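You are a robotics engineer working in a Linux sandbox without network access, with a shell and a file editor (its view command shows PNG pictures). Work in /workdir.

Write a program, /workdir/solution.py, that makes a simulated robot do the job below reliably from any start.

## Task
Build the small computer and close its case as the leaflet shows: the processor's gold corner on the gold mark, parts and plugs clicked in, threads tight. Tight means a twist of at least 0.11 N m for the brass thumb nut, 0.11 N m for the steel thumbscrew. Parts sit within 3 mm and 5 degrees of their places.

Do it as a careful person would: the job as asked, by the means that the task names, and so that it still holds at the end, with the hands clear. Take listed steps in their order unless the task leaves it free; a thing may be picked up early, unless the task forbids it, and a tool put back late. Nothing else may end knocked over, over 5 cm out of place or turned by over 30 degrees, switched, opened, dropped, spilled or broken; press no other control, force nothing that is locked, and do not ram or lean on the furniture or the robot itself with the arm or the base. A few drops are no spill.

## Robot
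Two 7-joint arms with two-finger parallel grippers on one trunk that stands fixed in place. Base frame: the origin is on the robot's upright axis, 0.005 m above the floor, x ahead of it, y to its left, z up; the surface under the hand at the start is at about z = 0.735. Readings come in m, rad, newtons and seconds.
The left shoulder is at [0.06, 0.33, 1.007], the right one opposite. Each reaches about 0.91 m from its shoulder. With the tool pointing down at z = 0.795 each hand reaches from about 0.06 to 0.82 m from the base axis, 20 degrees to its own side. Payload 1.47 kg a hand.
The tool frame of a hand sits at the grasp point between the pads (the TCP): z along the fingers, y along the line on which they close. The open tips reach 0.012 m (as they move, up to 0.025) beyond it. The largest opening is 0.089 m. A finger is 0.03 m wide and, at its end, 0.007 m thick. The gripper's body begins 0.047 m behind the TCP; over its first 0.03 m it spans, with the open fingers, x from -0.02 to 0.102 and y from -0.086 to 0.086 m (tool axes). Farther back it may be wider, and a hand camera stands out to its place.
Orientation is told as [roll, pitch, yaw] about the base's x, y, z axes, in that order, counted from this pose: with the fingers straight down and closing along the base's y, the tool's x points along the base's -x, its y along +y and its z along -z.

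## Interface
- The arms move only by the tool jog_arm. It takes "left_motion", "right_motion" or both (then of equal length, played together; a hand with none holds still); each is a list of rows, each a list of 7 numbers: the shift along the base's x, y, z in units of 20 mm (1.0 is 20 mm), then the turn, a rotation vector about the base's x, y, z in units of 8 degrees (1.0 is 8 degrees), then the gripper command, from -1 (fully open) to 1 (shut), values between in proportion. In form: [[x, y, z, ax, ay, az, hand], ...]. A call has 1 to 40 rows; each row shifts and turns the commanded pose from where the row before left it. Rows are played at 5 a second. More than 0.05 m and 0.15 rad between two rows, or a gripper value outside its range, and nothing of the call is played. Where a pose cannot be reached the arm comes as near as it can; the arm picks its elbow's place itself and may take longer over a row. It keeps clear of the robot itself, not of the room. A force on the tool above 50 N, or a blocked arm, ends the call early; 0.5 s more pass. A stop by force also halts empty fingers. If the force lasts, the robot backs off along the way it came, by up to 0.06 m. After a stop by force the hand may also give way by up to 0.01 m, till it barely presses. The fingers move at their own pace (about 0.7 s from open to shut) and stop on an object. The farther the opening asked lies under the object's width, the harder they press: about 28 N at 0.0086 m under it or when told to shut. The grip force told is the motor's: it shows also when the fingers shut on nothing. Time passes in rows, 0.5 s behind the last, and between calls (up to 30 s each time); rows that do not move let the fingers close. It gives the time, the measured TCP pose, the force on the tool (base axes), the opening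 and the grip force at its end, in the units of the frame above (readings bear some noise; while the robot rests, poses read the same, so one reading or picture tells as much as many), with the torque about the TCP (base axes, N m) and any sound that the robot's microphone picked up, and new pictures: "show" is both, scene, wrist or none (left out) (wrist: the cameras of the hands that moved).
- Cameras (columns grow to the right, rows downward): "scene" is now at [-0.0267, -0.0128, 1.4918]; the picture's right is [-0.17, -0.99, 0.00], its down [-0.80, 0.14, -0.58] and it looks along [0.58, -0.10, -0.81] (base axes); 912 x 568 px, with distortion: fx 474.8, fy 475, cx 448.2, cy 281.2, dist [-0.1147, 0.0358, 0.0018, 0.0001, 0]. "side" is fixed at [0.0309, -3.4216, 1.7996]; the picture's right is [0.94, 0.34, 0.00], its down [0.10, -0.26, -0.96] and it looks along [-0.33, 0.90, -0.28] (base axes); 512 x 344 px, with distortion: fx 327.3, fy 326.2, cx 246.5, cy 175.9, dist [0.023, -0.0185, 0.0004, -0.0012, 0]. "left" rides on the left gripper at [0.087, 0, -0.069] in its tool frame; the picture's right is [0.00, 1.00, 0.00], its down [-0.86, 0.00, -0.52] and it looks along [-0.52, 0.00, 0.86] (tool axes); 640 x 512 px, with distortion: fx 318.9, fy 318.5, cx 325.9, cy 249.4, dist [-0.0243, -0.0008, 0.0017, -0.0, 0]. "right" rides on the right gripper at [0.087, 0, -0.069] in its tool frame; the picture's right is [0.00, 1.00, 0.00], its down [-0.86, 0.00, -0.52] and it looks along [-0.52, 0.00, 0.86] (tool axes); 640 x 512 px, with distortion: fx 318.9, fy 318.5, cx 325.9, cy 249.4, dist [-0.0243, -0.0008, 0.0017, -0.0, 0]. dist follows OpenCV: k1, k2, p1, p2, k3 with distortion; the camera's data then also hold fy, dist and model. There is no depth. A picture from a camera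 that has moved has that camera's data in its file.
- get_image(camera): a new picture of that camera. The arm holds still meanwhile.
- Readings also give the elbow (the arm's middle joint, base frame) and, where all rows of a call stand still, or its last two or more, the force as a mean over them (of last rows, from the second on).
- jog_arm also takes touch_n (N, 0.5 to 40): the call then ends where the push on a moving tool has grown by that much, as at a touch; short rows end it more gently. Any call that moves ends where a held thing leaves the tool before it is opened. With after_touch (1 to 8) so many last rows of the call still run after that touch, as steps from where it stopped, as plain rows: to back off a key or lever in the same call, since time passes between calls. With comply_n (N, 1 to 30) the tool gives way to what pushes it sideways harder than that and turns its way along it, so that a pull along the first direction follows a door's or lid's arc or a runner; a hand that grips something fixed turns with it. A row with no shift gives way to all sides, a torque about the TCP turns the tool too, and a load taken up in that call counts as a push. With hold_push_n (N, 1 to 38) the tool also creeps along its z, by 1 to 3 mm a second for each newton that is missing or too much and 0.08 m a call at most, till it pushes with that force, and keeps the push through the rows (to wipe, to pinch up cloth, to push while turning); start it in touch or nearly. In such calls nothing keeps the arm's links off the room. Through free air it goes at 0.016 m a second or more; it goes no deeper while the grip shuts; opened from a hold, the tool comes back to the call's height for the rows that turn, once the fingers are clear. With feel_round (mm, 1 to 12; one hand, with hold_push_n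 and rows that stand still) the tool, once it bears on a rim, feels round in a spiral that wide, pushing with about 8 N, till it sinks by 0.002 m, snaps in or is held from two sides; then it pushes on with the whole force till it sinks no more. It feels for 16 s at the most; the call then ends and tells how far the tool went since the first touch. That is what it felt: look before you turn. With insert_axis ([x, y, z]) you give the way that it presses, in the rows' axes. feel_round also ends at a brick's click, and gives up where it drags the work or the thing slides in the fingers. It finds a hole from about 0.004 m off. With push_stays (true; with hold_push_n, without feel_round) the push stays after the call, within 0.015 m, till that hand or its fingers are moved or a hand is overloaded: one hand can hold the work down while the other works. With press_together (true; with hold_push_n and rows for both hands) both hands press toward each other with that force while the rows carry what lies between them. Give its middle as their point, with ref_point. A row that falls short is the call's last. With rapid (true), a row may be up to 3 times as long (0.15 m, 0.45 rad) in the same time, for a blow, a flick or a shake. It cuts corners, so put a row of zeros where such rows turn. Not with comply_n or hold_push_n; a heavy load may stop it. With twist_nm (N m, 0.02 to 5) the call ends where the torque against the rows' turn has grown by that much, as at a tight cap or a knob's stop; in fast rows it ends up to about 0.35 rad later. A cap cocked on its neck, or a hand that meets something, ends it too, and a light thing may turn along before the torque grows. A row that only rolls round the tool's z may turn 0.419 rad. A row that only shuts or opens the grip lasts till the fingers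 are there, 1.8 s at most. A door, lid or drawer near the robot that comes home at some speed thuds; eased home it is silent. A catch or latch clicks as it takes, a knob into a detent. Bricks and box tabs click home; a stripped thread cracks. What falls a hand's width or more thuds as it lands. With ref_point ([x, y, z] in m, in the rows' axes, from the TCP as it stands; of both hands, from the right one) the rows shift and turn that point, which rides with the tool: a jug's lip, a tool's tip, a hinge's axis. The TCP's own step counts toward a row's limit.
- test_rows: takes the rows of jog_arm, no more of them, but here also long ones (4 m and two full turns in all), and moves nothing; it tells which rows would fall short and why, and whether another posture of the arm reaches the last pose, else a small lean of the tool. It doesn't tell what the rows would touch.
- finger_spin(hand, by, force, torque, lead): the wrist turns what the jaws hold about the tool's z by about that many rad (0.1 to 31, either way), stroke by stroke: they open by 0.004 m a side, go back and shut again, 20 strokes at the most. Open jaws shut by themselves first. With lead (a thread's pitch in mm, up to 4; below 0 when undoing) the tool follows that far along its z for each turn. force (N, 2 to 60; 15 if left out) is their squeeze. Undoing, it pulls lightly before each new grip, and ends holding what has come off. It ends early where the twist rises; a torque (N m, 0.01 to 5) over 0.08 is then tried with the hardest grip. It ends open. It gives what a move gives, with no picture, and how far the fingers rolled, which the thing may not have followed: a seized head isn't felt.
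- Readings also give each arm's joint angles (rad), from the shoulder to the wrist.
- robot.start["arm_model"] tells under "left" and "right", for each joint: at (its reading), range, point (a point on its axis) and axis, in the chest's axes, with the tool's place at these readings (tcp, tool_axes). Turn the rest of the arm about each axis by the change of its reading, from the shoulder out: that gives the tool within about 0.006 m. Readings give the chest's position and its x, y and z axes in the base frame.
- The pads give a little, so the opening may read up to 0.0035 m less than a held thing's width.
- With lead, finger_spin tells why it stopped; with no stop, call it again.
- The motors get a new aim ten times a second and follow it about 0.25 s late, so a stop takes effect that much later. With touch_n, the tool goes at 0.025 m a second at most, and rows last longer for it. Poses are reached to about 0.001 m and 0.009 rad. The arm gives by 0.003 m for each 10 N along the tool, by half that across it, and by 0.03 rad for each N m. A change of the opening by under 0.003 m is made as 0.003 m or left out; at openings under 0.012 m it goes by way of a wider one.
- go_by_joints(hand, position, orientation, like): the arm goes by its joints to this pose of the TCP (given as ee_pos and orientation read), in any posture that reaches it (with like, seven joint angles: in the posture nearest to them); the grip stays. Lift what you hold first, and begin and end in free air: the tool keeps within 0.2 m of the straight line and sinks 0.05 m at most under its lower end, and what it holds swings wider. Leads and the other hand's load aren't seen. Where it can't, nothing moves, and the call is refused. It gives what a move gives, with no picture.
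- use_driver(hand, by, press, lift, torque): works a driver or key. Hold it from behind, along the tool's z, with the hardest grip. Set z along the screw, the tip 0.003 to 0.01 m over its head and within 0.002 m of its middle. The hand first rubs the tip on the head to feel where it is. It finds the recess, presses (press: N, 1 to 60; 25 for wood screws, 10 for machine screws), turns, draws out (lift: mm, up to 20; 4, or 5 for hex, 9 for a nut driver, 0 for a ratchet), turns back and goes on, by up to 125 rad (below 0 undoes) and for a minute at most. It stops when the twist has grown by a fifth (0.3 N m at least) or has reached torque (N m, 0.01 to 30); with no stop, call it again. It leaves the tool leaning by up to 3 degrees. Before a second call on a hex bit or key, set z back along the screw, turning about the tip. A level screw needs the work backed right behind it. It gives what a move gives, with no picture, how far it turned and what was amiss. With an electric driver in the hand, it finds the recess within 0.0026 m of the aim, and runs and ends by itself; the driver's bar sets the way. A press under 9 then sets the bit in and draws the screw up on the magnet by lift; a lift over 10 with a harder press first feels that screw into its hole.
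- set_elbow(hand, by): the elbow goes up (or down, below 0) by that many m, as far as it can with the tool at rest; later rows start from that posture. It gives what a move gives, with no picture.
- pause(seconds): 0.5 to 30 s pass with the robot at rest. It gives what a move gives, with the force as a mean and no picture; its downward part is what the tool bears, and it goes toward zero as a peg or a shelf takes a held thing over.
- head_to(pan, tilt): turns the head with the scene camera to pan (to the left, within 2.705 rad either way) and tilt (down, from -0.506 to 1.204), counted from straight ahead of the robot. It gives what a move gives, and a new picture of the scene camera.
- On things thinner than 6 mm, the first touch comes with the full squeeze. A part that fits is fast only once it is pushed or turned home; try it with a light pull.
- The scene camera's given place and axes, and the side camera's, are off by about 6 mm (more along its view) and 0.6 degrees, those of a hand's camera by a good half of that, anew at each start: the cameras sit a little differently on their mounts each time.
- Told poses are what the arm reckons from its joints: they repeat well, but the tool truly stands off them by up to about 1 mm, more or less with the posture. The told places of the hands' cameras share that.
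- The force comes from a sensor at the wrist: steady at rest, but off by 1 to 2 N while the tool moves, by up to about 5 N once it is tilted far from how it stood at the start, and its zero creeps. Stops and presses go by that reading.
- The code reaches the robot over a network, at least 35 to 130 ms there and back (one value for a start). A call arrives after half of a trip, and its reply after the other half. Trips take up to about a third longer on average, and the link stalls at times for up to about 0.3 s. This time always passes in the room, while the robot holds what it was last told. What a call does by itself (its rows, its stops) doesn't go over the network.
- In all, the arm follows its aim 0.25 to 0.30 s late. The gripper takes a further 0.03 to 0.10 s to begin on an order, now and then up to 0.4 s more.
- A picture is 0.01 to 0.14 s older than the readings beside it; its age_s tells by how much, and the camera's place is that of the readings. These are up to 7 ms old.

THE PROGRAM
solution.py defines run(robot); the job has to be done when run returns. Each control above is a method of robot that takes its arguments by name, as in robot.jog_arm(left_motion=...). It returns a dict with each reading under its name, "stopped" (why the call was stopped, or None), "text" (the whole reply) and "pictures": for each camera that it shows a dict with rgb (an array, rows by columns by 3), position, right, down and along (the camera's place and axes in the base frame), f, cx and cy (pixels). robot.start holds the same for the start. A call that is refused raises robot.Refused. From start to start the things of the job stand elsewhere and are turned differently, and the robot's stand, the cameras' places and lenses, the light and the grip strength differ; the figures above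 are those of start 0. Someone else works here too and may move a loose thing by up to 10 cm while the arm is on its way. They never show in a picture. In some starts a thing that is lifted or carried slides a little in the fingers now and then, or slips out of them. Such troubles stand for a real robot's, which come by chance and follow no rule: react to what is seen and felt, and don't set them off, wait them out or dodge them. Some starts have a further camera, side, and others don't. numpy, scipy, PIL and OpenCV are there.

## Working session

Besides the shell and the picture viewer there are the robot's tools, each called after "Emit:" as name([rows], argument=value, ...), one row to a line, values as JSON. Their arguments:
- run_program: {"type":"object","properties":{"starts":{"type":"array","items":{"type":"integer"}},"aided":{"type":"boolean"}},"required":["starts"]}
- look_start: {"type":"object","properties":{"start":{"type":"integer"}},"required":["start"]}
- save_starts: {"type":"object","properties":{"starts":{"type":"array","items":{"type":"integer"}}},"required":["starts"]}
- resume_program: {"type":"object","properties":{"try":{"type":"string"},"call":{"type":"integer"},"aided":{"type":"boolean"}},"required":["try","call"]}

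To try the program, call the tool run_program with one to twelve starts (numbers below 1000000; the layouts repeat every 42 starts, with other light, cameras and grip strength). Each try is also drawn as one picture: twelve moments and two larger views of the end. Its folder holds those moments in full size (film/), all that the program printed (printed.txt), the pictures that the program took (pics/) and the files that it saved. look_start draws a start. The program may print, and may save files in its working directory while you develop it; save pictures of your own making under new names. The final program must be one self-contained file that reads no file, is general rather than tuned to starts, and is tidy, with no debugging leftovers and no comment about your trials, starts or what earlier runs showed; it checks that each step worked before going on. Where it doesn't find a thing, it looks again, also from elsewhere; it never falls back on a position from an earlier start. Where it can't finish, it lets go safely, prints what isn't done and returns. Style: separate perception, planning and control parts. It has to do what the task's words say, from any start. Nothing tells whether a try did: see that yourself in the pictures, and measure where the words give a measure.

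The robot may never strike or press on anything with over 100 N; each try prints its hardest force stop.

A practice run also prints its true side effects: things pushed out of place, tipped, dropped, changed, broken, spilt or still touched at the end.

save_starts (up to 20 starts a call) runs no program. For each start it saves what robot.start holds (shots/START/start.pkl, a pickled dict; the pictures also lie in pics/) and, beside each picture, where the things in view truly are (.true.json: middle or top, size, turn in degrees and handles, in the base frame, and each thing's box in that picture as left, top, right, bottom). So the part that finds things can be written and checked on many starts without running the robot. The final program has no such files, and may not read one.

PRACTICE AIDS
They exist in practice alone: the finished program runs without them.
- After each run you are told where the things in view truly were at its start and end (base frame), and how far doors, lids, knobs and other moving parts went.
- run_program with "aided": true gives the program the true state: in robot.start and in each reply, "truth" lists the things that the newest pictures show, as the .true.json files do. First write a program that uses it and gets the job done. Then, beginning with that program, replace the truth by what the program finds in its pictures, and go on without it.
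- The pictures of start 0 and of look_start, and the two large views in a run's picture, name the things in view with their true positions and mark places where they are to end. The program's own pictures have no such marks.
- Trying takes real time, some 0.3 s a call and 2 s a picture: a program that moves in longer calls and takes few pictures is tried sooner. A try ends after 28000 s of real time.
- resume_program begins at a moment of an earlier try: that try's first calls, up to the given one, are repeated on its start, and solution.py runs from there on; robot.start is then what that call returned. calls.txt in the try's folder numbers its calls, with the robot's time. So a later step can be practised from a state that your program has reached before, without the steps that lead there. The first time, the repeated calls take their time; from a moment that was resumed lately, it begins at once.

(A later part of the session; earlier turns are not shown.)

Emit:
run_program(starts=[32,33,34,35,36,37,38,39,40,41])

```text
start 32: the program ran to its end; ended at 2607 s after 1392 calls; force stops 0; side effects: none; picture: runs/040_start32/film.png
truly, at the start (base frame, m): black case hood middle [0.715, -0.425, 0.822], turned 85.0 degrees; square processor middle [0.413, 0.071, 0.765], turned -78.0 degrees; low fan cooler middle [0.54, 0.523, 0.766], turned -82.0 degrees; blue memory module middle [0.568, 0.434, 0.768], turned -86.0 degrees; blue memory module middle [0.571, 0.396, 0.768], turned -86.0 degrees; green network card middle [0.577, 0.348, 0.789], turned -86.0 degrees; red sound card middle [0.58, 0.302, 0.789], turned -86.0 degrees; solid-state disk middle [0.419, 0.417, 0.801], turned -70.0 degrees; solid-state disk middle [0.381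, 0.403, 0.801], turned -70.0 degrees; solid-state disk middle [0.344, 0.389, 0.801], turned -70.0 degrees; clock cell middle [0.425, 0.015, 0.76], turned -78.0 degrees; brass thumb nut middle [0.475, -0.275, 0.753], turned -67.0 degrees; brass thumb nut middle [0.409, 0.257, 0.753], turned 173.0 degrees; orange heat sink middle [0.394, 0.158, 0.756], turned 7.0 degrees; white case fan middle [0.628, 0.223, 0.759], turned -15.0 degrees; black power plug middle [0.696, -0.139, 0.798], turned 102.0 degrees
truly, at the end (base frame, m): black case hood middle [0.614, -0.006, 0.828], turned -78.0 degrees; red sound card middle [0.65, 0.105, 0.8], turned -79.0 degrees; white case fan middle [0.704, 0.039, 0.826], turned -78.0 degrees; steel thumbscrew middle [0.729, -0.062, 0.873], turned -99.0 degrees; steel thumbscrew middle [0.697, 0.09, 0.873], turned -50.0 degrees; disk holder middle [0.381, 0.403, 0.761], turned -70.0 degrees; card holder middle [0.573, 0.364, 0.76], turned -85.0 degrees
The computer is built and its case is closed.

start 33: the program ran to its end; ended at 2608 s after 1533 calls; force stops 0; side effects: none; picture: runs/040_start33/film.png
truly, at the start (base frame, m): black case hood middle [0.383, -0.341, 0.811], turned -85.0 degrees; square processor middle [0.26, 0.149, 0.753], turned -93.0 degrees; low fan cooler middle [0.308, 0.333, 0.755], turned 178.0 degrees; blue memory module middle [0.532, 0.425, 0.757], turned -97.0 degrees; blue memory module middle [0.527, 0.387, 0.757], turned -97.0 degrees; green network card middle [0.523, 0.339, 0.778], turned -97.0 degrees; red sound card middle [0.517, 0.293, 0.778], turned -97.0 degrees; solid-state disk middle [0.384, 0.506, 0.79], turned -64.0 degrees; solid-state disk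 middle [0.348, 0.489, 0.79], turned -64.0 degrees; solid-state disk middle [0.312, 0.471, 0.79], turned -64.0 degrees; clock cell middle [0.257, 0.092, 0.749], turned -93.0 degrees; brass thumb nut middle [0.268, 0.243, 0.742], turned 57.0 degrees; brass thumb nut middle [0.206, 0.092, 0.742], turned -17.0 degrees; orange heat sink middle [0.227, 0.397, 0.745], turned -146.0 degrees; white case fan middle [0.368, 0.301, 0.765], turned -88.0 degrees; black power plug middle [0.481, -0.104, 0.786], turned 89.0 degrees
truly, at the end (base frame, m): black case hood middle [0.469, -0.39, 0.811], turned -1.0 degrees; low fan cooler middle [0.424, 0.095, 0.782], turned 89.0 degrees; blue memory module middle [0.423, 0.019, 0.768], turned -91.0 degrees; blue memory module middle [0.423, 0.043, 0.768], turned -91.0 degrees; green network card middle [0.49, 0.184, 0.789], turned -91.0 degrees; red sound card middle [0.489, 0.144, 0.789], turned -91.0 degrees; solid-state disk middle [0.384, 0.506, 0.79], turned -64.0 degrees; solid-state disk middle [0.348, 0.489, 0.79], turned -64.0 degrees; solid-state disk middle [0.312, 0.471, 0.79], turned -64.0 degrees; clock cell middle [0.341, 0.119, 0.761], turned -91.0 degrees; brass thumb nut middle [0.38, 0.096, 0.79], turned 139.0 degrees; brass thumb nut middle [0.468, 0.094, 0.79], turned -70.0 degrees; orange heat sink middle [0.368, 0.172, 0.762], turned -90.0 degrees; white case fan middle [0.527, 0.067, 0.815], turned -91.0 degrees; black power plug middle [0.447, -0.01, 0.767], turned 89.0 degrees; red data plug middle [0.365, -0.008, 0.768], turned 89.0 degrees
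Gave up, as the rear disk was not found.
Not done: rear disk, middle disk, front disk, hood, left thumbscrew, right thumbscrew.

start 34: the program ran to its end; ended at 2663 s after 1412 calls; force stops 0; side effects: none; picture: runs/040_start34/film.png
truly, at the start (base frame, m): black case hood middle [0.554, -0.356, 0.814], turned 81.0 degrees; square processor middle [0.37, 0.155, 0.756], turned -91.0 degrees; low fan cooler middle [0.505, 0.589, 0.758], turned -101.0 degrees; blue memory module middle [0.66, 0.515, 0.76], turned -91.0 degrees; blue memory module middle [0.659, 0.477, 0.76], turned -91.0 degrees; green network card middle [0.66, 0.428, 0.781], turned -91.0 degrees; red sound card middle [0.659, 0.382, 0.781], turned -91.0 degrees; solid-state disk middle [0.544, 0.45, 0.793], turned -96.0 degrees; solid-state disk middle [0.504, 0.454, 0.793], turned -96.0 degrees; solid-state disk middle [0.464, 0.459, 0.793], turned -96.0 degrees; clock cell middle [0.369, 0.098, 0.751], turned -91.0 degrees; brass thumb nut middle [0.307, -0.019, 0.745], turned 14.0 degrees; brass thumb nut middle [0.374, 0.239, 0.745], turned -24.0 degrees; orange heat sink middle [0.386, 0.373, 0.748], turned -73.0 degrees; white case fan middle [0.521, 0.321, 0.75], turned 92.0 degrees; black power plug middle [0.591, -0.09, 0.789], turned 89.0 degrees
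truly, at the end (base frame, m): black case hood middle [0.54, 0.058, 0.82], turned -91.0 degrees; blue memory module middle [0.533, 0.033, 0.771], turned -91.0 degrees; green network card middle [0.602, 0.198, 0.792], turned -92.0 degrees; red sound card middle [0.601, 0.158, 0.792], turned -92.0 degrees; white case fan middle [0.638, 0.081, 0.818], turned -91.0 degrees; steel thumbscrew middle [0.639, -0.023, 0.864], turned 166.0 degrees; steel thumbscrew middle [0.643, 0.133, 0.864], turned -48.0 degrees; disk holder middle [0.503, 0.455, 0.753], turned -97.0 degrees
The computer is built and its case is closed.

start 35: the program ran to its end; ended at 3138 s after 1672 calls; force stops 0; side effects: none; picture: runs/040_start35/film.png
truly, at the start (base frame, m): black case hood middle [0.783, -0.336, 0.808], turned -80.0 degrees; square processor middle [0.446, 0.063, 0.751], turned -74.0 degrees; low fan cooler middle [0.448, 0.28, 0.752], turned 27.0 degrees; blue memory module middle [0.598, 0.482, 0.754], turned -72.0 degrees; blue memory module middle [0.61, 0.446, 0.754], turned -72.0 degrees; green network card middle [0.627, 0.4, 0.775], turned -72.0 degrees; red sound card middle [0.641, 0.356, 0.775], turned -72.0 degrees; solid-state disk middle [0.469, 0.449, 0.787], turned -54.0 degrees; solid-state disk middle [0.437, 0.425, 0.787], turned -54.0 degrees; solid-state disk middle [0.404, 0.402, 0.787], turned -54.0 degrees; clock cell middle [0.462, 0.009, 0.746], turned -74.0 degrees; brass thumb nut middle [0.558, 0.227, 0.739], turned 130.0 degrees; brass thumb nut middle [0.374, 0.096, 0.739], turned -122.0 degrees; orange heat sink middle [0.609, 0.281, 0.742], turned -170.0 degrees; white case fan middle [0.686, 0.283, 0.745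], turned 177.0 degrees; black power plug middle [0.725, -0.104, 0.784], turned 105.0 degrees
truly, at the end (base frame, m): black case hood middle [0.783, -0.336, 0.808], turned -80.0 degrees; low fan cooler middle [0.617, 0.071, 0.779], turned 105.0 degrees; blue memory module middle [0.636, -0.001, 0.765], turned -75.0 degrees; blue memory module middle [0.63, 0.022, 0.765], turned -75.0 degrees; green network card middle [0.656, 0.175, 0.786], turned -76.0 degrees; red sound card middle [0.667, 0.137, 0.786], turned -75.0 degrees; solid-state disk middle [0.469, 0.449, 0.787], turned -54.0 degrees; solid-state disk middle [0.437, 0.425, 0.787], turned -54.0 degrees; solid-state disk middle [0.404, 0.402, 0.787], turned -54.0 degrees; clock cell middle [0.531, 0.073, 0.758], turned -75.0 degrees; brass thumb nut middle [0.659, 0.083, 0.787], turned -173.0 degrees; brass thumb nut middle [0.574, 0.061, 0.787], turned -54.0 degrees; orange heat sink middle [0.542, 0.131, 0.759], turned 105.0 degrees; white case fan middle [0.723, 0.073, 0.812], turned -76.0 degrees; red data plug middle [0.588, -0.043, 0.764], turned 103.0 degrees; steel thumbscrew middle [0.443, -0.117, 0.741], turned -163.0 degrees
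Gave up, as the fingers have no room to take the hood.
Not done: power plug, rear disk, middle disk, front disk, hood, left thumbscrew, right thumbscrew.

start 36: the program ran to its end; ended at 2988 s after 1612 calls; force stops 0; side effects: none; picture: runs/040_start36/film.png
truly, at the start (base frame, m): black case hood middle [0.606, -0.277, 0.818], turned -93.0 degrees; square processor middle [0.355, 0.219, 0.76], turned -87.0 degrees; low fan cooler middle [0.401, 0.37, 0.762], turned 90.0 degrees; blue memory module middle [0.582, 0.586, 0.764], turned -102.0 degrees; blue memory module middle [0.574, 0.549, 0.764], turned -102.0 degrees; green network card middle [0.565, 0.501, 0.785], turned -102.0 degrees; red sound card middle [0.555, 0.456, 0.785], turned -102.0 degrees; solid-state disk middle [0.41, 0.557, 0.797], turned -62.0 degrees; solid-state disk middle [0.374, 0.538, 0.797], turned -62.0 degrees; solid-state disk middle [0.339, 0.519, 0.797], turned -62.0 degrees; clock cell middle [0.358, 0.162, 0.756], turned -87.0 degrees; brass thumb nut middle [0.315, 0.158, 0.75], turned -120.0 degrees; brass thumb nut middle [0.321, 0.298, 0.749], turned 35.0 degrees; orange heat sink middle [0.641, 0.332, 0.752], turned -9.0 degrees; white case fan middle [0.539, 0.349, 0.754], turned -51.0 degrees; black power plug middle [0.601, -0.033, 0.793], turned 93.0 degrees
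truly, at the end (base frame, m): black case hood middle [0.54, 0.109, 0.824], turned -87.0 degrees; low fan cooler middle [0.532, 0.162, 0.789], turned 93.0 degrees; green network card middle [0.592, 0.255, 0.796], turned -86.0 degrees; red sound card middle [0.594, 0.215, 0.796], turned -87.0 degrees; solid-state disk middle [0.481, -0.018, 0.804], turned 92.0 degrees; solid-state disk middle [0.511, -0.016, 0.804], turned 93.0 degrees; white case fan middle [0.636, 0.141, 0.822], turned -87.0 degrees; steel thumbscrew middle [0.645, 0.037, 0.868], turned -126.0 degrees; steel thumbscrew middle [0.638, 0.193, 0.868], turned 162.0 degrees; disk holder middle [0.373, 0.537, 0.757], turned -63.0 degrees
The computer is built and its case is closed.

start 37: the program ran to its end; ended at 3318 s after 1930 calls; force stops 0; side effects: none; picture: runs/040_start37/film.png
truly, at the start (base frame, m): black case hood middle [0.441, -0.432, 0.822], turned 19.0 degrees; square processor middle [0.406, 0.107, 0.764], turned -103.0 degrees; low fan cooler middle [0.433, 0.296, 0.766], turned 167.0 degrees; blue memory module middle [0.712, 0.346, 0.768], turned -107.0 degrees; blue memory module middle [0.701, 0.31, 0.768], turned -107.0 degrees; green network card middle [0.688, 0.263, 0.789], turned -107.0 degrees; red sound card middle [0.675, 0.219, 0.789], turned -107.0 degrees; solid-state disk middle [0.536, 0.392, 0.801], turned -105.0 degrees; solid-state disk middle [0.497, 0.402, 0.801], turned -105.0 degrees; solid-state disk middle [0.459, 0.412, 0.801], turned -105.0 degrees; clock cell middle [0.393, 0.051, 0.759], turned -103.0 degrees; brass thumb nut middle [0.491, 0.187, 0.753], turned -92.0 degrees; brass thumb nut middle [0.309, -0.028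, 0.751], turned 99.0 degrees; orange heat sink middle [0.502, 0.272, 0.756], turned -152.0 degrees; white case fan middle [0.721, 0.48, 0.758], turned -22.0 degrees; black power plug middle [0.575, -0.202, 0.797], turned 77.0 degrees
truly, at the end (base frame, m): black case hood middle [0.504, -0.478, 0.822], turned -13.0 degrees; low fan cooler middle [0.56, 0.005, 0.793], turned -103.0 degrees; blue memory module middle [0.543, -0.069, 0.779], turned -103.0 degrees; blue memory module middle [0.548, -0.046, 0.779], turned -103.0 degrees; green network card middle [0.643, 0.078, 0.8], turned -103.0 degrees; red sound card middle [0.634, 0.039, 0.8], turned -102.0 degrees; solid-state disk middle [0.536, 0.392, 0.801], turned -105.0 degrees; solid-state disk middle [0.463, -0.154, 0.808], turned 77.0 degrees; solid-state disk middle [0.492, -0.161, 0.808], turned 77.0 degrees; clock cell middle [0.484, 0.046, 0.771], turned -103.0 degrees; brass thumb nut middle [0.603, -0.005, 0.801], turned -177.0 degrees; brass thumb nut middle [0.517, 0.015, 0.801], turned -127.0 degrees; orange heat sink middle [0.521, 0.092, 0.773], turned 78.0 degrees; white case fan middle [0.655, -0.043, 0.826], turned -103.0 degrees; black power plug middle [0.561, -0.103, 0.778], turned 77.0 degrees; red data plug middle [0.481, -0.084, 0.778], turned 76.0 degrees
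Gave up, as the middle disk is not fast in its seat.
Not done: middle disk, front disk, hood, left thumbscrew, right thumbscrew.

start 38: the program ran to its end; ended at 2744 s after 1493 calls; force stops 0; side effects: none; picture: runs/040_start38/film.png
truly, at the start (base frame, m): black case hood middle [0.469, -0.47, 0.814], turned -32.0 degrees; square processor middle [0.337, 0.046, 0.756], turned -95.0 degrees; low fan cooler middle [0.409, 0.246, 0.757], turned -87.0 degrees; blue memory module middle [0.661, 0.377, 0.759], turned -119.0 degrees; blue memory module middle [0.642, 0.344, 0.759], turned -119.0 degrees; green network card middle [0.62, 0.3, 0.78], turned -119.0 degrees; red sound card middle [0.598, 0.26, 0.78], turned -119.0 degrees; solid-state disk middle [0.454, 0.376, 0.792], turned -109.0 degrees; solid-state disk middle [0.416, 0.389, 0.792], turned -109.0 degrees; solid-state disk middle [0.378, 0.402, 0.792], turned -109.0 degrees; clock cell middle [0.332, -0.011, 0.751], turned -95.0 degrees; brass thumb nut middle [0.289, -0.091, 0.745], turned -19.0 degrees; brass thumb nut middle [0.379, 0.152, 0.745], turned 24.0 degrees; orange heat sink middle [0.316, 0.289, 0.747], turned -19.0 degrees; white case fan middle [0.525, 0.16, 0.75], turned 9.0 degrees; black power plug middle [0.547, -0.236, 0.789], turned 85.0 degrees
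truly, at the end (base frame, m): black case hood middle [0.504, -0.085, 0.82], turned -95.0 degrees; low fan cooler middle [0.505, -0.034, 0.784], turned -95.0 degrees; blue memory module middle [0.497, -0.11, 0.77], turned -95.0 degrees; blue memory module middle [0.5, -0.086, 0.771], turned -95.0 degrees; green network card middle [0.576, 0.05, 0.792], turned -94.0 degrees; red sound card middle [0.573, 0.011, 0.792], turned -94.0 degrees; solid-state disk middle [0.4, -0.203, 0.8], turned -95.0 degrees; solid-state disk middle [0.43, -0.205, 0.8], turned 85.0 degrees; solid-state disk middle [0.46, -0.208, 0.8], turned -95.0 degrees; white case fan middle [0.604, -0.068, 0.818], turned -95.0 degrees; black power plug middle [0.52, -0.14, 0.77], turned 85.0 degrees; steel thumbscrew middle [0.613, -0.017, 0.864], turned -128.0 degrees; steel thumbscrew middle [0.6, -0.172, 0.864], turned 134.0 degrees; disk holder middle [0.416, 0.389, 0.752], turned -109.0 degrees
The computer is built and its case is closed.

start 39: the program ran to its end; ended at 2720 s after 1421 calls; force stops 0; side effects: none; picture: runs/040_start39/film.png
truly, at the start (base frame, m): black case hood middle [0.437, -0.442, 0.823], turned -99.0 degrees; square processor middle [0.383, 0.094, 0.766], turned -104.0 degrees; low fan cooler middle [0.449, 0.291, 0.767], turned -130.0 degrees; blue memory module middle [0.736, 0.377, 0.769], turned -129.0 degrees; blue memory module middle [0.712, 0.347, 0.769], turned -129.0 degrees; green network card middle [0.683, 0.308, 0.79], turned -129.0 degrees; red sound card middle [0.654, 0.272, 0.79], turned -129.0 degrees; solid-state disk middle [0.518, 0.417, 0.802], turned -102.0 degrees; solid-state disk middle [0.479,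 0.426, 0.802], turned -102.0 degrees; solid-state disk middle [0.44, 0.434, 0.802], turned -102.0 degrees; clock cell middle [0.37, 0.038, 0.761], turned -104.0 degrees; brass thumb nut middle [0.285, -0.106, 0.755], turned -155.0 degrees; brass thumb nut middle [0.335, 0.053, 0.756], turned -103.0 degrees; orange heat sink middle [0.382, 0.167, 0.757], turned -49.0 degrees; white case fan middle [0.562, 0.174, 0.76], turned -70.0 degrees; black power plug middle [0.549, -0.217, 0.799], turned 76.0 degrees
truly, at the end (base frame, m): black case hood middle [0.528, -0.063, 0.829], turned -104.0 degrees; low fan cooler middle [0.536, -0.011, 0.794], turned 76.0 degrees; green network card middle [0.62, 0.061, 0.802], turned -104.0 degrees; red sound card middle [0.611, 0.022, 0.802], turned -104.0 degrees; white case fan middle [0.63, -0.061, 0.828], turned -104.0 degrees; steel thumbscrew middle [0.647, -0.011, 0.874], turned -174.0 degrees; steel thumbscrew middle [0.609, -0.163, 0.874], turned 134.0 degrees; disk holder middle [0.478, 0.426, 0.762], turned -102.0 degrees
The computer is built and its case is closed.

start 40: the program ran to its end; ended at 2707 s after 1498 calls; force stops 0; side effects: none; picture: runs/040_start40/film.png
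truly, at the start (base frame, m): black case hood middle [0.515, -0.42, 0.823], turned 112.0 degrees; square processor middle [0.392, 0.15, 0.765], turned -92.0 degrees; low fan cooler middle [0.394, 0.262, 0.766], turned 179.0 degrees; blue memory module middle [0.602, 0.521, 0.768], turned -85.0 degrees; blue memory module middle [0.605, 0.483, 0.768], turned -85.0 degrees; green network card middle [0.611, 0.435, 0.789], turned -86.0 degrees; red sound card middle [0.614, 0.389, 0.789], turned -86.0 degrees; solid-state disk middle [0.463, 0.481, 0.801], turned -104.0 degrees; solid-state disk middle [0.424, 0.491, 0.801], turned -104.0 degrees; solid-state disk middle [0.385, 0.501, 0.801], turned -104.0 degrees; clock cell middle [0.39, 0.093, 0.76], turned -92.0 degrees; brass thumb nut middle [0.359, 0.085, 0.755], turned -60.0 degrees; orange heat sink middle [0.677, 0.319, 0.756], turned -153.0 degrees; white case fan middle [0.431, 0.374, 0.759], turned -60.0 degrees; black power plug middle [0.623, -0.098, 0.798], turned 90.0 degrees; red data plug middle [0.572, -0.098, 0.797], turned 144.0 degrees
truly, at the end (base frame, m): black case hood middle [0.542, 0.044, 0.829], turned -91.0 degrees; low fan cooler middle [0.539, 0.096, 0.793], turned -90.0 degrees; green network card middle [0.604, 0.186, 0.801], turned -91.0 degrees; red sound card middle [0.604, 0.146, 0.801], turned -90.0 degrees; solid-state disk middle [0.477, -0.079, 0.809], turned -91.0 degrees; steel thumbscrew middle [0.646, 0.122, 0.873], turned 107.0 degrees; steel thumbscrew middle [0.644, -0.034, 0.873], turned 90.0 degrees; disk holder middle [0.424, 0.491, 0.761], turned -104.0 degrees; card holder middle [0.608, 0.452, 0.76], turned -85.0 degrees
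The computer is built and its case is closed.

start 41: the program ran to its end; ended at 2531 s after 1373 calls; force stops 0; side effects: none; picture: runs/040_start41/film.png
truly, at the start (base frame, m): black case hood middle [0.488, -0.359, 0.81], turned -12.0 degrees; square processor middle [0.336, 0.198, 0.752], turned -90.0 degrees; low fan cooler middle [0.399, 0.299, 0.754], turned 99.0 degrees; blue memory module middle [0.55, 0.517, 0.756], turned -81.0 degrees; blue memory module middle [0.556, 0.479, 0.756], turned -81.0 degrees; green network card middle [0.565, 0.431, 0.776], turned -81.0 degrees; red sound card middle [0.572, 0.386, 0.776], turned -81.0 degrees; solid-state disk middle [0.433, 0.479, 0.789], turned -92.0 degrees; solid-state disk middle [0.393, 0.481, 0.789], turned -92.0 degrees; solid-state disk middle [0.353, 0.482, 0.789], turned -92.0 degrees; clock cell middle [0.335, 0.141, 0.747], turned -90.0 degrees; brass thumb nut middle [0.265, 0.081, 0.741], turned 22.0 degrees; brass thumb nut middle [0.44, -0.152, 0.741], turned 10.0 degrees; orange heat sink middle [0.364, 0.385, 0.744], turned -30.0 degrees; white case fan middle [0.33, 0.618, 0.746], turned 147.0 degrees; black power plug middle [0.555, -0.072, 0.785], turned 91.0 degrees
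truly, at the end (base frame, m): black case hood middle [0.498, 0.074, 0.816], turned -89.0 degrees; low fan cooler middle [0.492, 0.125, 0.781], turned 91.0 degrees; green network card middle [0.554, 0.217, 0.788], turned -89.0 degrees; red sound card middle [0.555, 0.177, 0.788], turned -89.0 degrees; white case fan middle [0.595, 0.101, 0.814], turned -89.0 degrees; steel thumbscrew middle [0.598, 0.154, 0.86], turned -126.0 degrees; steel thumbscrew middle [0.601, -0.002, 0.86], turned -64.0 degrees; disk holder middle [0.392, 0.481, 0.749], turned -92.0 degrees; card holder middle [0.561, 0.446, 0.747], turned -80.0 degrees
The computer is built and its case is closed.
```

```bash
cd /workdir && ls runs/040_start33 && ls runs/040_start33/pics | wc -l && tail -5 runs/040_start33/calls.txt | cut -c1-300; ls runs/040_start33/pics | head -5; ls runs/040_start33/pics | tail -5; cat src/f_scene.py
```

```text
calls.txt
film
film.png
pics
printed.txt
solution.py
826
1529 2602.8 s go_by_joints
1530 2602.9 s get_image
1531 2604.4 s go_by_joints
1532 2604.5 s get_image
1533 2607.5 s go_by_joints
000_left.json
000_left.png
000_right.json
000_right.png
000_scene.json
968_right.png
975_left.json
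975_left.png
976_right.json
976_right.png
BENCH_HEIGHT = 0.738
BENCH_BY_CASE = shift_mm(-242, 645)
LEAST_MERIT, SURE_MERIT = 0.25, 0.42


class Scene:
    """Where the things are, as far as the pictures have shown."""

    def __init__(self, parts):
        self.case, self.bench, self.leaflet, self.tray = (Thing(*named) for named in (
            ("case", CASE), ("bench", BENCH), ("leaflet", LEAFLET), ("tray", TRAY)))
        self.card_rack, self.disk_rack = Thing("card holder", CARD_RACK), Thing("disk holder", DISK_RACK)
        self.parts, self.hood = parts, next(part for part in parts if part.shape is HOOD)
        self.things = [self.case, self.bench, self.leaflet, self.tray, self.card_rack, self.disk_rack, *parts]

    @property
    def level(self):
        return self.case.T[2, 3]

    def located(self, *without):
        return [thing for thing in self.things if thing.T is not None and thing not in without]

    def scenery(self, *without):
        return Shape.join([FLOOR] + [thing.placed for thing in self.located(*without)])

    def held_by(self, thing):
        return [part for part in self.parts if part.home and part.home[0] == thing.name]

    def holder_of(self, part):
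        return next((thing for thing in self.things if part in self.held_by(thing)), None)

    def loose_parts(self):
        return [part for part in self.parts if part.T is not None and not part.home and part is not self.hood]

    def is_behind_case(self, part):
        x, y, _ = apply(inverse(self.case.T) @ part.T, part.middle)
        return x > 0.118 and abs(y) < 0.2

    def nearest_place(self, part):
        """Of the poses in the case that seat a part, the one nearest to how it stands."""
        return min((part.seat @ twin for twin in part.twins), key=lambda place: gap(self.case.T @ place, part.T)[1])

    def is_in_place(self, part, distance=0.002, angle=3 * DEG):
        return np.all(np.less(gap(self.case.T @ self.nearest_place(part), part.T), (distance + part.size / 100, angle)))

    def is_on_thread(self, part):
        return part.threaded and self.is_in_place(part, 0.008, 0.4)

    def laden(self, thing):
        """The shape of a thing with the parts that it holds, and the scenery round them."""
        held = self.held_by(thing)
        return Shape.join([thing.shape, *(part.shape.at(part.home[1]) for part in held)]), self.scenery(thing, *held)

    def move(self, thing, T):
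        """Gives a thing a new pose, or none; the parts that it holds go with it."""
        thing.T = T
        for part in self.held_by(thing):
            part.T = None if T is None else T @ part.home[1]

    def obstacles(self, *without):
        """Coarse boxes for the arms to keep off; until the case is found, room for any layout."""
        if self.case.T is None:
            walls = [WALLS[:1].at(flat_pose(x, 0.5, 0.7, yaw * DEG)) for x, yaw in ((0.1, 16), (0.65, -16))]
            unknown = Shape.of(box((150, 2000), 3000, (0, 900), GREY), box((720, 2000), 3000, (0, 1010), GREY))
            return Shape.join([TRUNK, *walls, unknown])
        boxes = [TRUNK, WALLS.at(self.bench.T), CASE_BULK.at(self.case.T)]
        if self.hood.T is None or self.disk_rack.T is None:
            boxes.append(BENCH.at(self.bench.T @ shift(z=0.16)))
        return Shape.join(boxes + [thing.bulk.at(thing.T) for thing in self.located(self.case, *without)
                                   if thing.T[2, 3] < self.level + 0.06 or thing is self.hood])

    def finger_obstacles(self, part, graze):
        """All that the fingers must keep off when they handle a part, less the depth by which they may graze it."""
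        shape = Shape.join([self.scenery(part, self.bench), Shape.join([BENCH, WALLS]).at(self.bench.T @ shift_mm(z=-1))])
        shape.half -= graze
        return shape

    def find_case(self, views):
        """Finds the case roughly; the bench and the leaflet get a first place beside it."""
        ground = Shape.of(box(9000, 9000, (700, 725), BENCH_BLUE))
        T = sweep(CASE, shift(0.57, 0, BENCH_HEIGHT), 0.22, 30, views, ground)[1]
        fit = fit_shape(CASE, T, freedom(T, (7, 7, 9), (0.3, 0.3, 2)), clearest_views(views, CASE.at(T), ground, 1), ground, 5, 2)
        log("find_case", round(fit.support, 2), fit.count, pp(fit.T))  #DEV
        if fit.support > 0.4 and fit.count > 500:
            self.case.T = flat_pose(*fit.T[:3, 3], yaw_of(fit.T))
            self.bench.T, self.leaflet.T = self.case.T @ BENCH_BY_CASE, self.case.T @ shift(0.18, 0.33)
        return self.case.T is not None

    def calibrate(self, views, shifts, turns):
        """Fits the case in each view, then solves for its pose and for the errors of the cameras' mounts."""
        mounts = list({id(view.mount): view.mount for view in views}.values())
        ground = FLOOR.at(shift(z=self.level))
        ground.colour = BENCH.colour
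        fits = [fit_shape(CASE, self.case.T, freedom(self.case.T, shifts, turns), [view], ground, 5, 2) for view in views]
        usable = [(view, fit) for view, fit in zip(views, fits) if fit.count > 300 and fit.support > 0.4]
        arm_error = np.diag(np.repeat((0.35 * MM, 0.04 * DEG), 3) ** 2)
        weights = [np.linalg.cholesky(np.linalg.inv(9 * fit.covariance + arm_error)).T for _, fit in usable]

        def residuals(unknown):
            case, errors = twisted(self.case.T, unknown[:6]), unknown[6:].reshape(-1, 6)
            mount_of = {id(mount): twisted(np.eye(4), error) for mount, error in zip(mounts, errors)}
            apart = [case[2, :2] / (0.03 * DEG), (errors / np.repeat((8 * MM, 0.5 * DEG), 3)).ravel()]
            for (view, fit), weight in zip(usable, weights):
                seen = view.told @ mount_of[id(view.mount)] @ inverse(view.T) @ fit.T
                apart.append(weight @ twist_between(case, seen))
                if view.touch is not None:
                    apart.append((apply(inverse(seen), view.touch)[2:] - BOARD_TOP * MM) / (0.1 * MM))
            return np.concatenate(apart)

        solution = least_squares(residuals, np.zeros(6 + 6 * len(mounts)), loss="soft_l1", x_scale=MM)
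        log("calibrate", len(usable), np.array([f.support for f in fits]), "touch", np.array([apply(inverse(f.T), v.touch)[2] * 1e3 - 16 for v, f in usable if v.touch is not None]), "rms", np.sqrt(np.mean(solution.fun ** 2)).round(2), solution.x * 1e3)  #DEV
        change = twisted(self.case.T, solution.x[:6]) @ inverse(self.case.T)
        for thing in self.things:
            thing.T = None if thing.T is None else change @ thing.T
        for mount, error in zip(mounts, solution.x[6:].reshape(-1, 6)):
            mount[:] = twisted(np.eye(4), error)
        return all(sum(view.mount is mount for view, _ in usable) >= 4 for mount in mounts)

    def fit(self, thing, guess, free, views, tries=1, trace=None):
        shape, scenery = self.laden(thing)
        views = clearest_views(views, shape.at(guess), scenery)
        fit = fit_shape(shape, guess, free, views, scenery, min(1.6 + 35 * thing.size, 6), tries)
        fit.colour = colour_agreement(shape.at(fit.T), views, scenery)
        fit.presence = trace.presence(fit.T) if trace else 0
        buried = scenery.distance(apply(fit.T, thing.middle)) < -MM
        beyond_doubt = fit.support > 0.65 and fit.count > 200
        misses = 0 if beyond_doubt else sum(gap(T, fit.T)[0] < 0.006 for T in thing.misses)
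        fit.doubts = misses + 5 * buried + 3 * self.lacks_support(thing, fit.T)
        return fit

    def follow_case(self, views):
        """The fit of the case in each view. If the widest view hardly shows it in its place, it is first looked for round that."""
        def fit_each():
            shape = Shape.join([CASE, HOOD.at(self.hood.home[1])]) if self.hood.seated else CASE
            scenery = self.scenery(self.case, self.hood.seated and self.hood)
            fits = [fit_shape(shape, self.case.T, freedom(self.case.T, 1.3, 0.18), [view], scenery, 5) for view in views]
            log("    anchor", *("%.2f %d %s" % (fit.support, fit.count, tw(self.case.T, fit.T)) for fit in fits))  #DEV
            return fits

        fits = fit_each()
        widest = max(fits, key=lambda fit: fit.count, default=Fit(None))
        if widest.count > 150 and widest.support < 0.4:
            found = self.search(self.case, [self.case.T], 0.11, 30, views)
            if found.support > widest.support + 0.08:
                self.move(self.case, flat_pose(*found.T[:2, 3], self.level, yaw_of(found.T)))
                return fit_each()
        return fits

    def anchor(self, views):
        """For each view, the correction that puts the case in its place: the arm's error."""
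        fits = self.follow_case(views)
        good = [fit.count > 80 and fit.support > 0.3 for fit in fits]
        drift = sum(twist_between(self.case.T, fit.T) * usable for fit, usable in zip(fits, good)) / 4
        self.move(self.case, twisted(self.case.T, drift * (1, 1, 0, 0, 0, 1)))
        return [self.case.T @ inverse(fit.T) if usable else np.eye(4) for fit, usable in zip(fits, good)]

    def follow(self, thing, views, shifts, turns, frame=None, further=4):
        """Fits a thing near where it is thought to be, or further off if it is not there. Tells its support, or 0 if it is not seen."""
        frame = shift(*apply(thing.T, thing.middle)) if frame is None else frame
        free = freedom(thing.T, shifts, turns, frame)
        near, far = self.fit(thing, thing.T, free, views), self.fit(thing, thing.T, (free.T * further).T, views, 3)
        fit = max(near, far, key=lambda fit: fit.support * np.sqrt(max(near.count, far.count))
                  - 0.17 * np.linalg.norm(twist_between(thing.T, fit.T) @ np.linalg.pinv(free)))
        log("    follow", thing.name, "near %.2f far %.2f c %.2f n %d" % (near.support, far.support, fit.colour, fit.count), "moved", tw(frame, fit.T @ inverse(thing.T) @ frame))  #DEV
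        note_fit(self, thing, fit, views)  #DEV
        seen = (fit.support - 0.18) * np.sqrt(fit.count) > 1.2 and (fit.colour > 0.1 or fit.support > 0.45)
        if seen:
            self.move(thing, fit.T)
        return fit.support * seen

    def stands_out(self, part):
        """Whether a held part's outline shows. The cell mirrors its surroundings, and the black plug is lost in the dark at its socket."""
        return part.shape is not CELL and not (part.shape is POWER_PLUG and self.is_in_place(part, 0.04, np.pi))

    def follow_held(self, part, views, pads):
        """Fits a part between the pads of a hand. If two views hardly show it there, it may have swung or slid far between them."""
        guesses = [pads @ turn(Y * angle * DEG) @ inverse(pads) @ part.T for angle in (-50, -30, -10, 10, 30, 50)]
        guesses += [shift(*slide * unit(pads[:3, 1] * pads[2, 1] - Z)) @ part.T for slide in (0.011, 0.02)]
        play = (1, 0.4, 1), (0.5, 2, 0.5), pads
        if part.shape is POWER_PLUG:  # its lead and its shadow look much like it, so a shift needs more evidence
            play = (0.7, 0.3, 0.7), (0.3, 1.3, 0.3), pads, (6, 1, 6, 1, 6, 1)
        support = self.follow(part, views, *play)
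        if support < 0.39 and len(views) > 1:
            fits = [self.fit(part, T, freedom(T, (3, 0.5, 3), (0.5, 6, 0.5), pads), views, 3) for T in guesses]
            best = max(fits, key=lambda fit: fit.support)
            log("    swung %.2f" % best.support, tw(pads, best.T @ inverse(part.T) @ pads))  #DEV
            if best.support > max(0.42, support + 0.1):
                part.T = best.T
                self.follow(part, views, *play)

    def is_perched(self, thing, T):
        """Whether a loose thing would lie on or lean against something other than the bench."""
        return thing.shape.at(T).corners()[:, 2].min() > self.level + 0.003 or thing.slant(T, thing.rests) > 10 * DEG

    def lacks_support(self, thing, T):
        """Whether a part with no lead to hang on would be perched where there is nothing to bear it."""
        return (thing in self.parts and not thing.has_lead and self.is_perched(thing, T)
                and thing.shape.at(T).clearance(self.scenery(thing, self.bench), 0.005) > 0.004)

    def follow_resting(self, part, views):
        """Fits a part that rests on something, after the holder that it stands in; tells its support."""
        holder = self.holder_of(part)
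        if holder not in (None, self.case) and not self.follow(holder, views, (1, 1, 0), (0, 0, 0.4)):
            return 0
        height, tilt = (0.7, 0.8) if not holder and self.is_perched(part, part.T) else (0.3, 0.1)
        return self.follow(part, views, (1.5, 1.5, height), (tilt, tilt, 0.05 / part.size), further=(4, 4, 1, 1, 1, 4))

    def settle(self, part, views):
        """Lets a loose part tilt or rise, if that fits the views clearly better."""
        frame = shift(*apply(part.T, part.middle))
        level, free = (self.fit(part, part.T, freedom(part.T, *play, frame), views, 3)
                       for play in (((2, 2, 0.1), (0, 0, 3)), (2, (4, 4, 3))))
        log("    settle", part.name, "%.2f %.2f" % (level.support, free.support), tw(part.T, level.T), tw(part.T, free.T))  #DEV
        part.T = free.T if free.support > level.support + 0.08 else level.T

    def orient(self, part, views, doubted=False):
        """Adds what the views show of a part's markings to the evidence, and takes the likeliest way round."""
        if part.shape in MARKINGS:
            markings, scenery = MARKINGS[part.shape], self.scenery(part)
            views = clearest_views(views, part.placed, scenery, 12 if part.shape is FAN else 4)
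            scores = [sum(markings.likeness(part.T @ way, view, scenery) for view in views) for way in markings.ways]
            part.evidence = np.add(part.evidence, scores) - doubted * markings.doubt * np.eye(len(scores))[0]
            log("    orient", part.name, np.array(scores), part.evidence)  #DEV
            best = markings.ways[part.evidence.argmax()]
            part.home, part.origin = (place and (place[0], place[1] @ best) for place in (part.home, part.origin))
            self.relocate(part, part.T @ best)

    @staticmethod
    def relocate(part, T):
        """Gives a part a pose that may count its ways round otherwise. The evidence on them holds on if it has hardly moved."""
        kept = 0
        if part.shape in MARKINGS and part.T is not None:
            ways = MARKINGS[part.shape].ways
            gaps = np.array([[gap(T @ new, part.T @ old) for old in ways] for new in ways])
            order = gaps[..., 1].argmin(1)
            kept = np.broadcast_to(part.evidence, len(ways))[order] * np.all(gaps[0, order[0]] < (0.015, 0.4))
        part.T, part.evidence = T, kept

    def search(self, thing, guesses, reach, leeway, views, trace=None):
        """The best fit of a thing that rests near one of the guesses."""
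        shape, scenery = self.laden(thing)
        found = sorted((sweep(shape, T, reach, leeway, views, scenery, trace) for T in guesses), key=lambda hit: -hit[0])
        log("  swept", [((apply(T, thing.middle)[:2] * 1e3).astype(int).tolist(), round(s, 2)) for s, T in found[:4]])  #DEV
        fits, play = [Fit(None)], 1.2 + 8 * thing.size
        for score, T in found[:8 if trace else 3 + len(found) // 12]:
            if score > 0.6 * found[0][0]:
                height, tilt = (4, 7) if self.is_perched(thing, T) else (0.1, 0)
                free = freedom(T, (play, play, height), (tilt, tilt, 1.5 + 0.1 / thing.size), shift(*apply(T, thing.middle)))
                fits += [self.fit(thing, T @ way, free, views, 1, trace) for way in turns(1 + (thing is self.hood))]
        fits.sort(key=lambda fit: -fit.merit)
        log("search", thing.name, *("(%.2f s%.2f c%.2f p%.2f n%d %s)" % (f.merit, f.support, f.colour, f.presence, f.count, (apply(f.T, thing.middle) * 1e3).round()) for f in fits[:3] if f.T is not None))  #DEV
        return fits[0]

    def find_near(self, thing, guesses, leeway, views):
        """Finds a large thing within some 14 cm of a guess, by a finer search if need be; tells whether it did."""
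        fit = self.search(thing, guesses, 0.14, leeway, views)
        if fit.support < 0.35:
            tiles = [shift(x, y) @ T for T in guesses for x, y in itertools.product((-0.085, 0, 0.085), repeat=2)]
            fit = max(fit, self.search(thing, tiles, 0.045, leeway, views), key=lambda fit: fit.support)
        if fit.support > 0.22:
            self.move(thing, fit.T)
        return fit.support > 0.22

    def find_fixtures(self, views):
        """Finds the bench, the leaflet, the hood and the holders, with the parts that stand in them."""
        self.move(self.case, self.case.T)
        self.bench.T, self.leaflet.T = self.case.T @ BENCH_BY_CASE, None
        self.bench.T = fit_shape(BENCH, self.bench.T, freedom(self.bench.T, (8, 8, 0), (0, 0, 0.3), self.case.T), views,
                                 Shape.join([self.scenery(self.bench), TRUNK]), 12).T
        regions = ((self.hood, (-0.08, 0.04, 0.16), -0.43, 90),
                   (self.leaflet, (0.22,), 0.33, 15),
                   (self.tray, (-0.17,), 0.11, 15),
                   (self.disk_rack, (-0.1,), 0.42, 60),
                   (self.card_rack, (0.08,), 0.37, 45))
        return all([self.find_near(thing, [self.case.T @ shift(x, y) for x in xs], leeway, views)
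                    for thing, xs, y, leeway in regions])

    def bench_spots(self, part, views):
        """The places on the bench that have a part's colours. For a plug they are the places on the power supply that its lead reaches."""
        if part.has_lead:
            return apply(self.case.T, [(part.berth[0, 3] + x, y, SUPPLY_TOP * MM) for x in (-0.02, 0, 0.02) for y in (-0.145, -0.12, -0.095)])
        hiding = Shape.join([TRUNK, self.scenery(part, self.bench)[1:]])
        height = part.shape.at(part.rests[0]).centre[:, 2].max()
        grid = apply(self.bench.T, np.dstack(np.broadcast_arrays(*np.ogrid[0:0.6:0.003, -1.24:-0.01:0.003], height)))
        count = 10 if part.threaded else 6
        return colour_spots(part.shape, np.median(part.bounds.half), grid, views, hiding, count) - height * Z

    def fit_at_home(self, part, views, trace):
        """The fit of a part in its holder, which is looked for first."""
        holder = self.holder_of(part)
        if not holder or holder is not self.case and not self.find_near(holder, [holder.T], 90, views):
            return Fit(None)
        T = holder.T @ part.home[1]
        fit = self.fit(part, T, freedom(T, 1.5, 1.5), views, 2, trace)
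        log("  at home", part.name, "s%.2f c%.2f p%.2f n%d" % (fit.support, fit.colour, fit.presence, fit.count), tw(T, fit.T))  #DEV
        fit.support += -0.1 if holder is self.case else 0.1
        return fit

    def find(self, part, views, trace=None):
        """Finds a part in its holder, where its trace is, or else lying or leaning on the bench. Tells the merit of the best fit."""
        def enter(fit, merit):
            ranked.append((merit, fit))
            ranked.sort(key=lambda entry: -entry[0])

        def weigh(guesses, odds=1.0):
            fit = self.search(part, guesses, 0.008 if trace else 0.8 * min(part.size, 0.025), 180, views, trace)
            enter(fit, odds * fit.merit)

        ranked, at_home = [], self.fit_at_home(part, views, trace)
        enter(at_home, 1.1 * at_home.merit + 0.04)
        for T in part.misses[-1:]:
            unmoved = self.fit(part, T, freedom(T, 2, 3), views, 3, trace)
            enter(unmoved, 0.8 * unmoved.merit)
        if trace:
            weigh(trace.flat_poses())
            tipped = trace.tipped_poses()
            for first in range(0, min(len(tipped), 48), 16):
                if not first or ranked[0][0] < SURE_MERIT:
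                    weigh(tipped[first:first + 16], 0.88)
            for _, fit in ranked[:2]:
                if fit.presence > 0.5 and ranked[0][0] < SURE_MERIT:
                    refit = self.fit(part, fit.T, freedom(fit.T, 5, 7, shift(*apply(fit.T, part.middle))), views, 3, trace)
                    enter(refit, 0.88 * refit.merit)
        else:
            places = self.bench_spots(part, views)
            for count, rest in enumerate(part.rests):
                if count < 2 or ranked[0][0] < SURE_MERIT + 0.08:
                    weigh([shift(*place) @ rest for place in places])
            for _, fit in ranked[:3]:
                if fit.merit > 0.6 * LEAST_MERIT and ranked[0][0] < SURE_MERIT:
                    foot = shift(*apply(fit.T, part.middle)[:2], part.shape.at(fit.T).corners()[:, 2].min())
                    weigh([foot @ T for T in part.leanings()], 0.88)
        best = ranked[0][1]
        if best.merit > LEAST_MERIT:
            if best is at_home:
                part.T = best.T
            else:
                self.relocate(part, best.T)
                part.home = None
                self.settle(part, views)
            part.astray = best.merit < SURE_MERIT
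            self.orient(part, views)
        return best.merit
```

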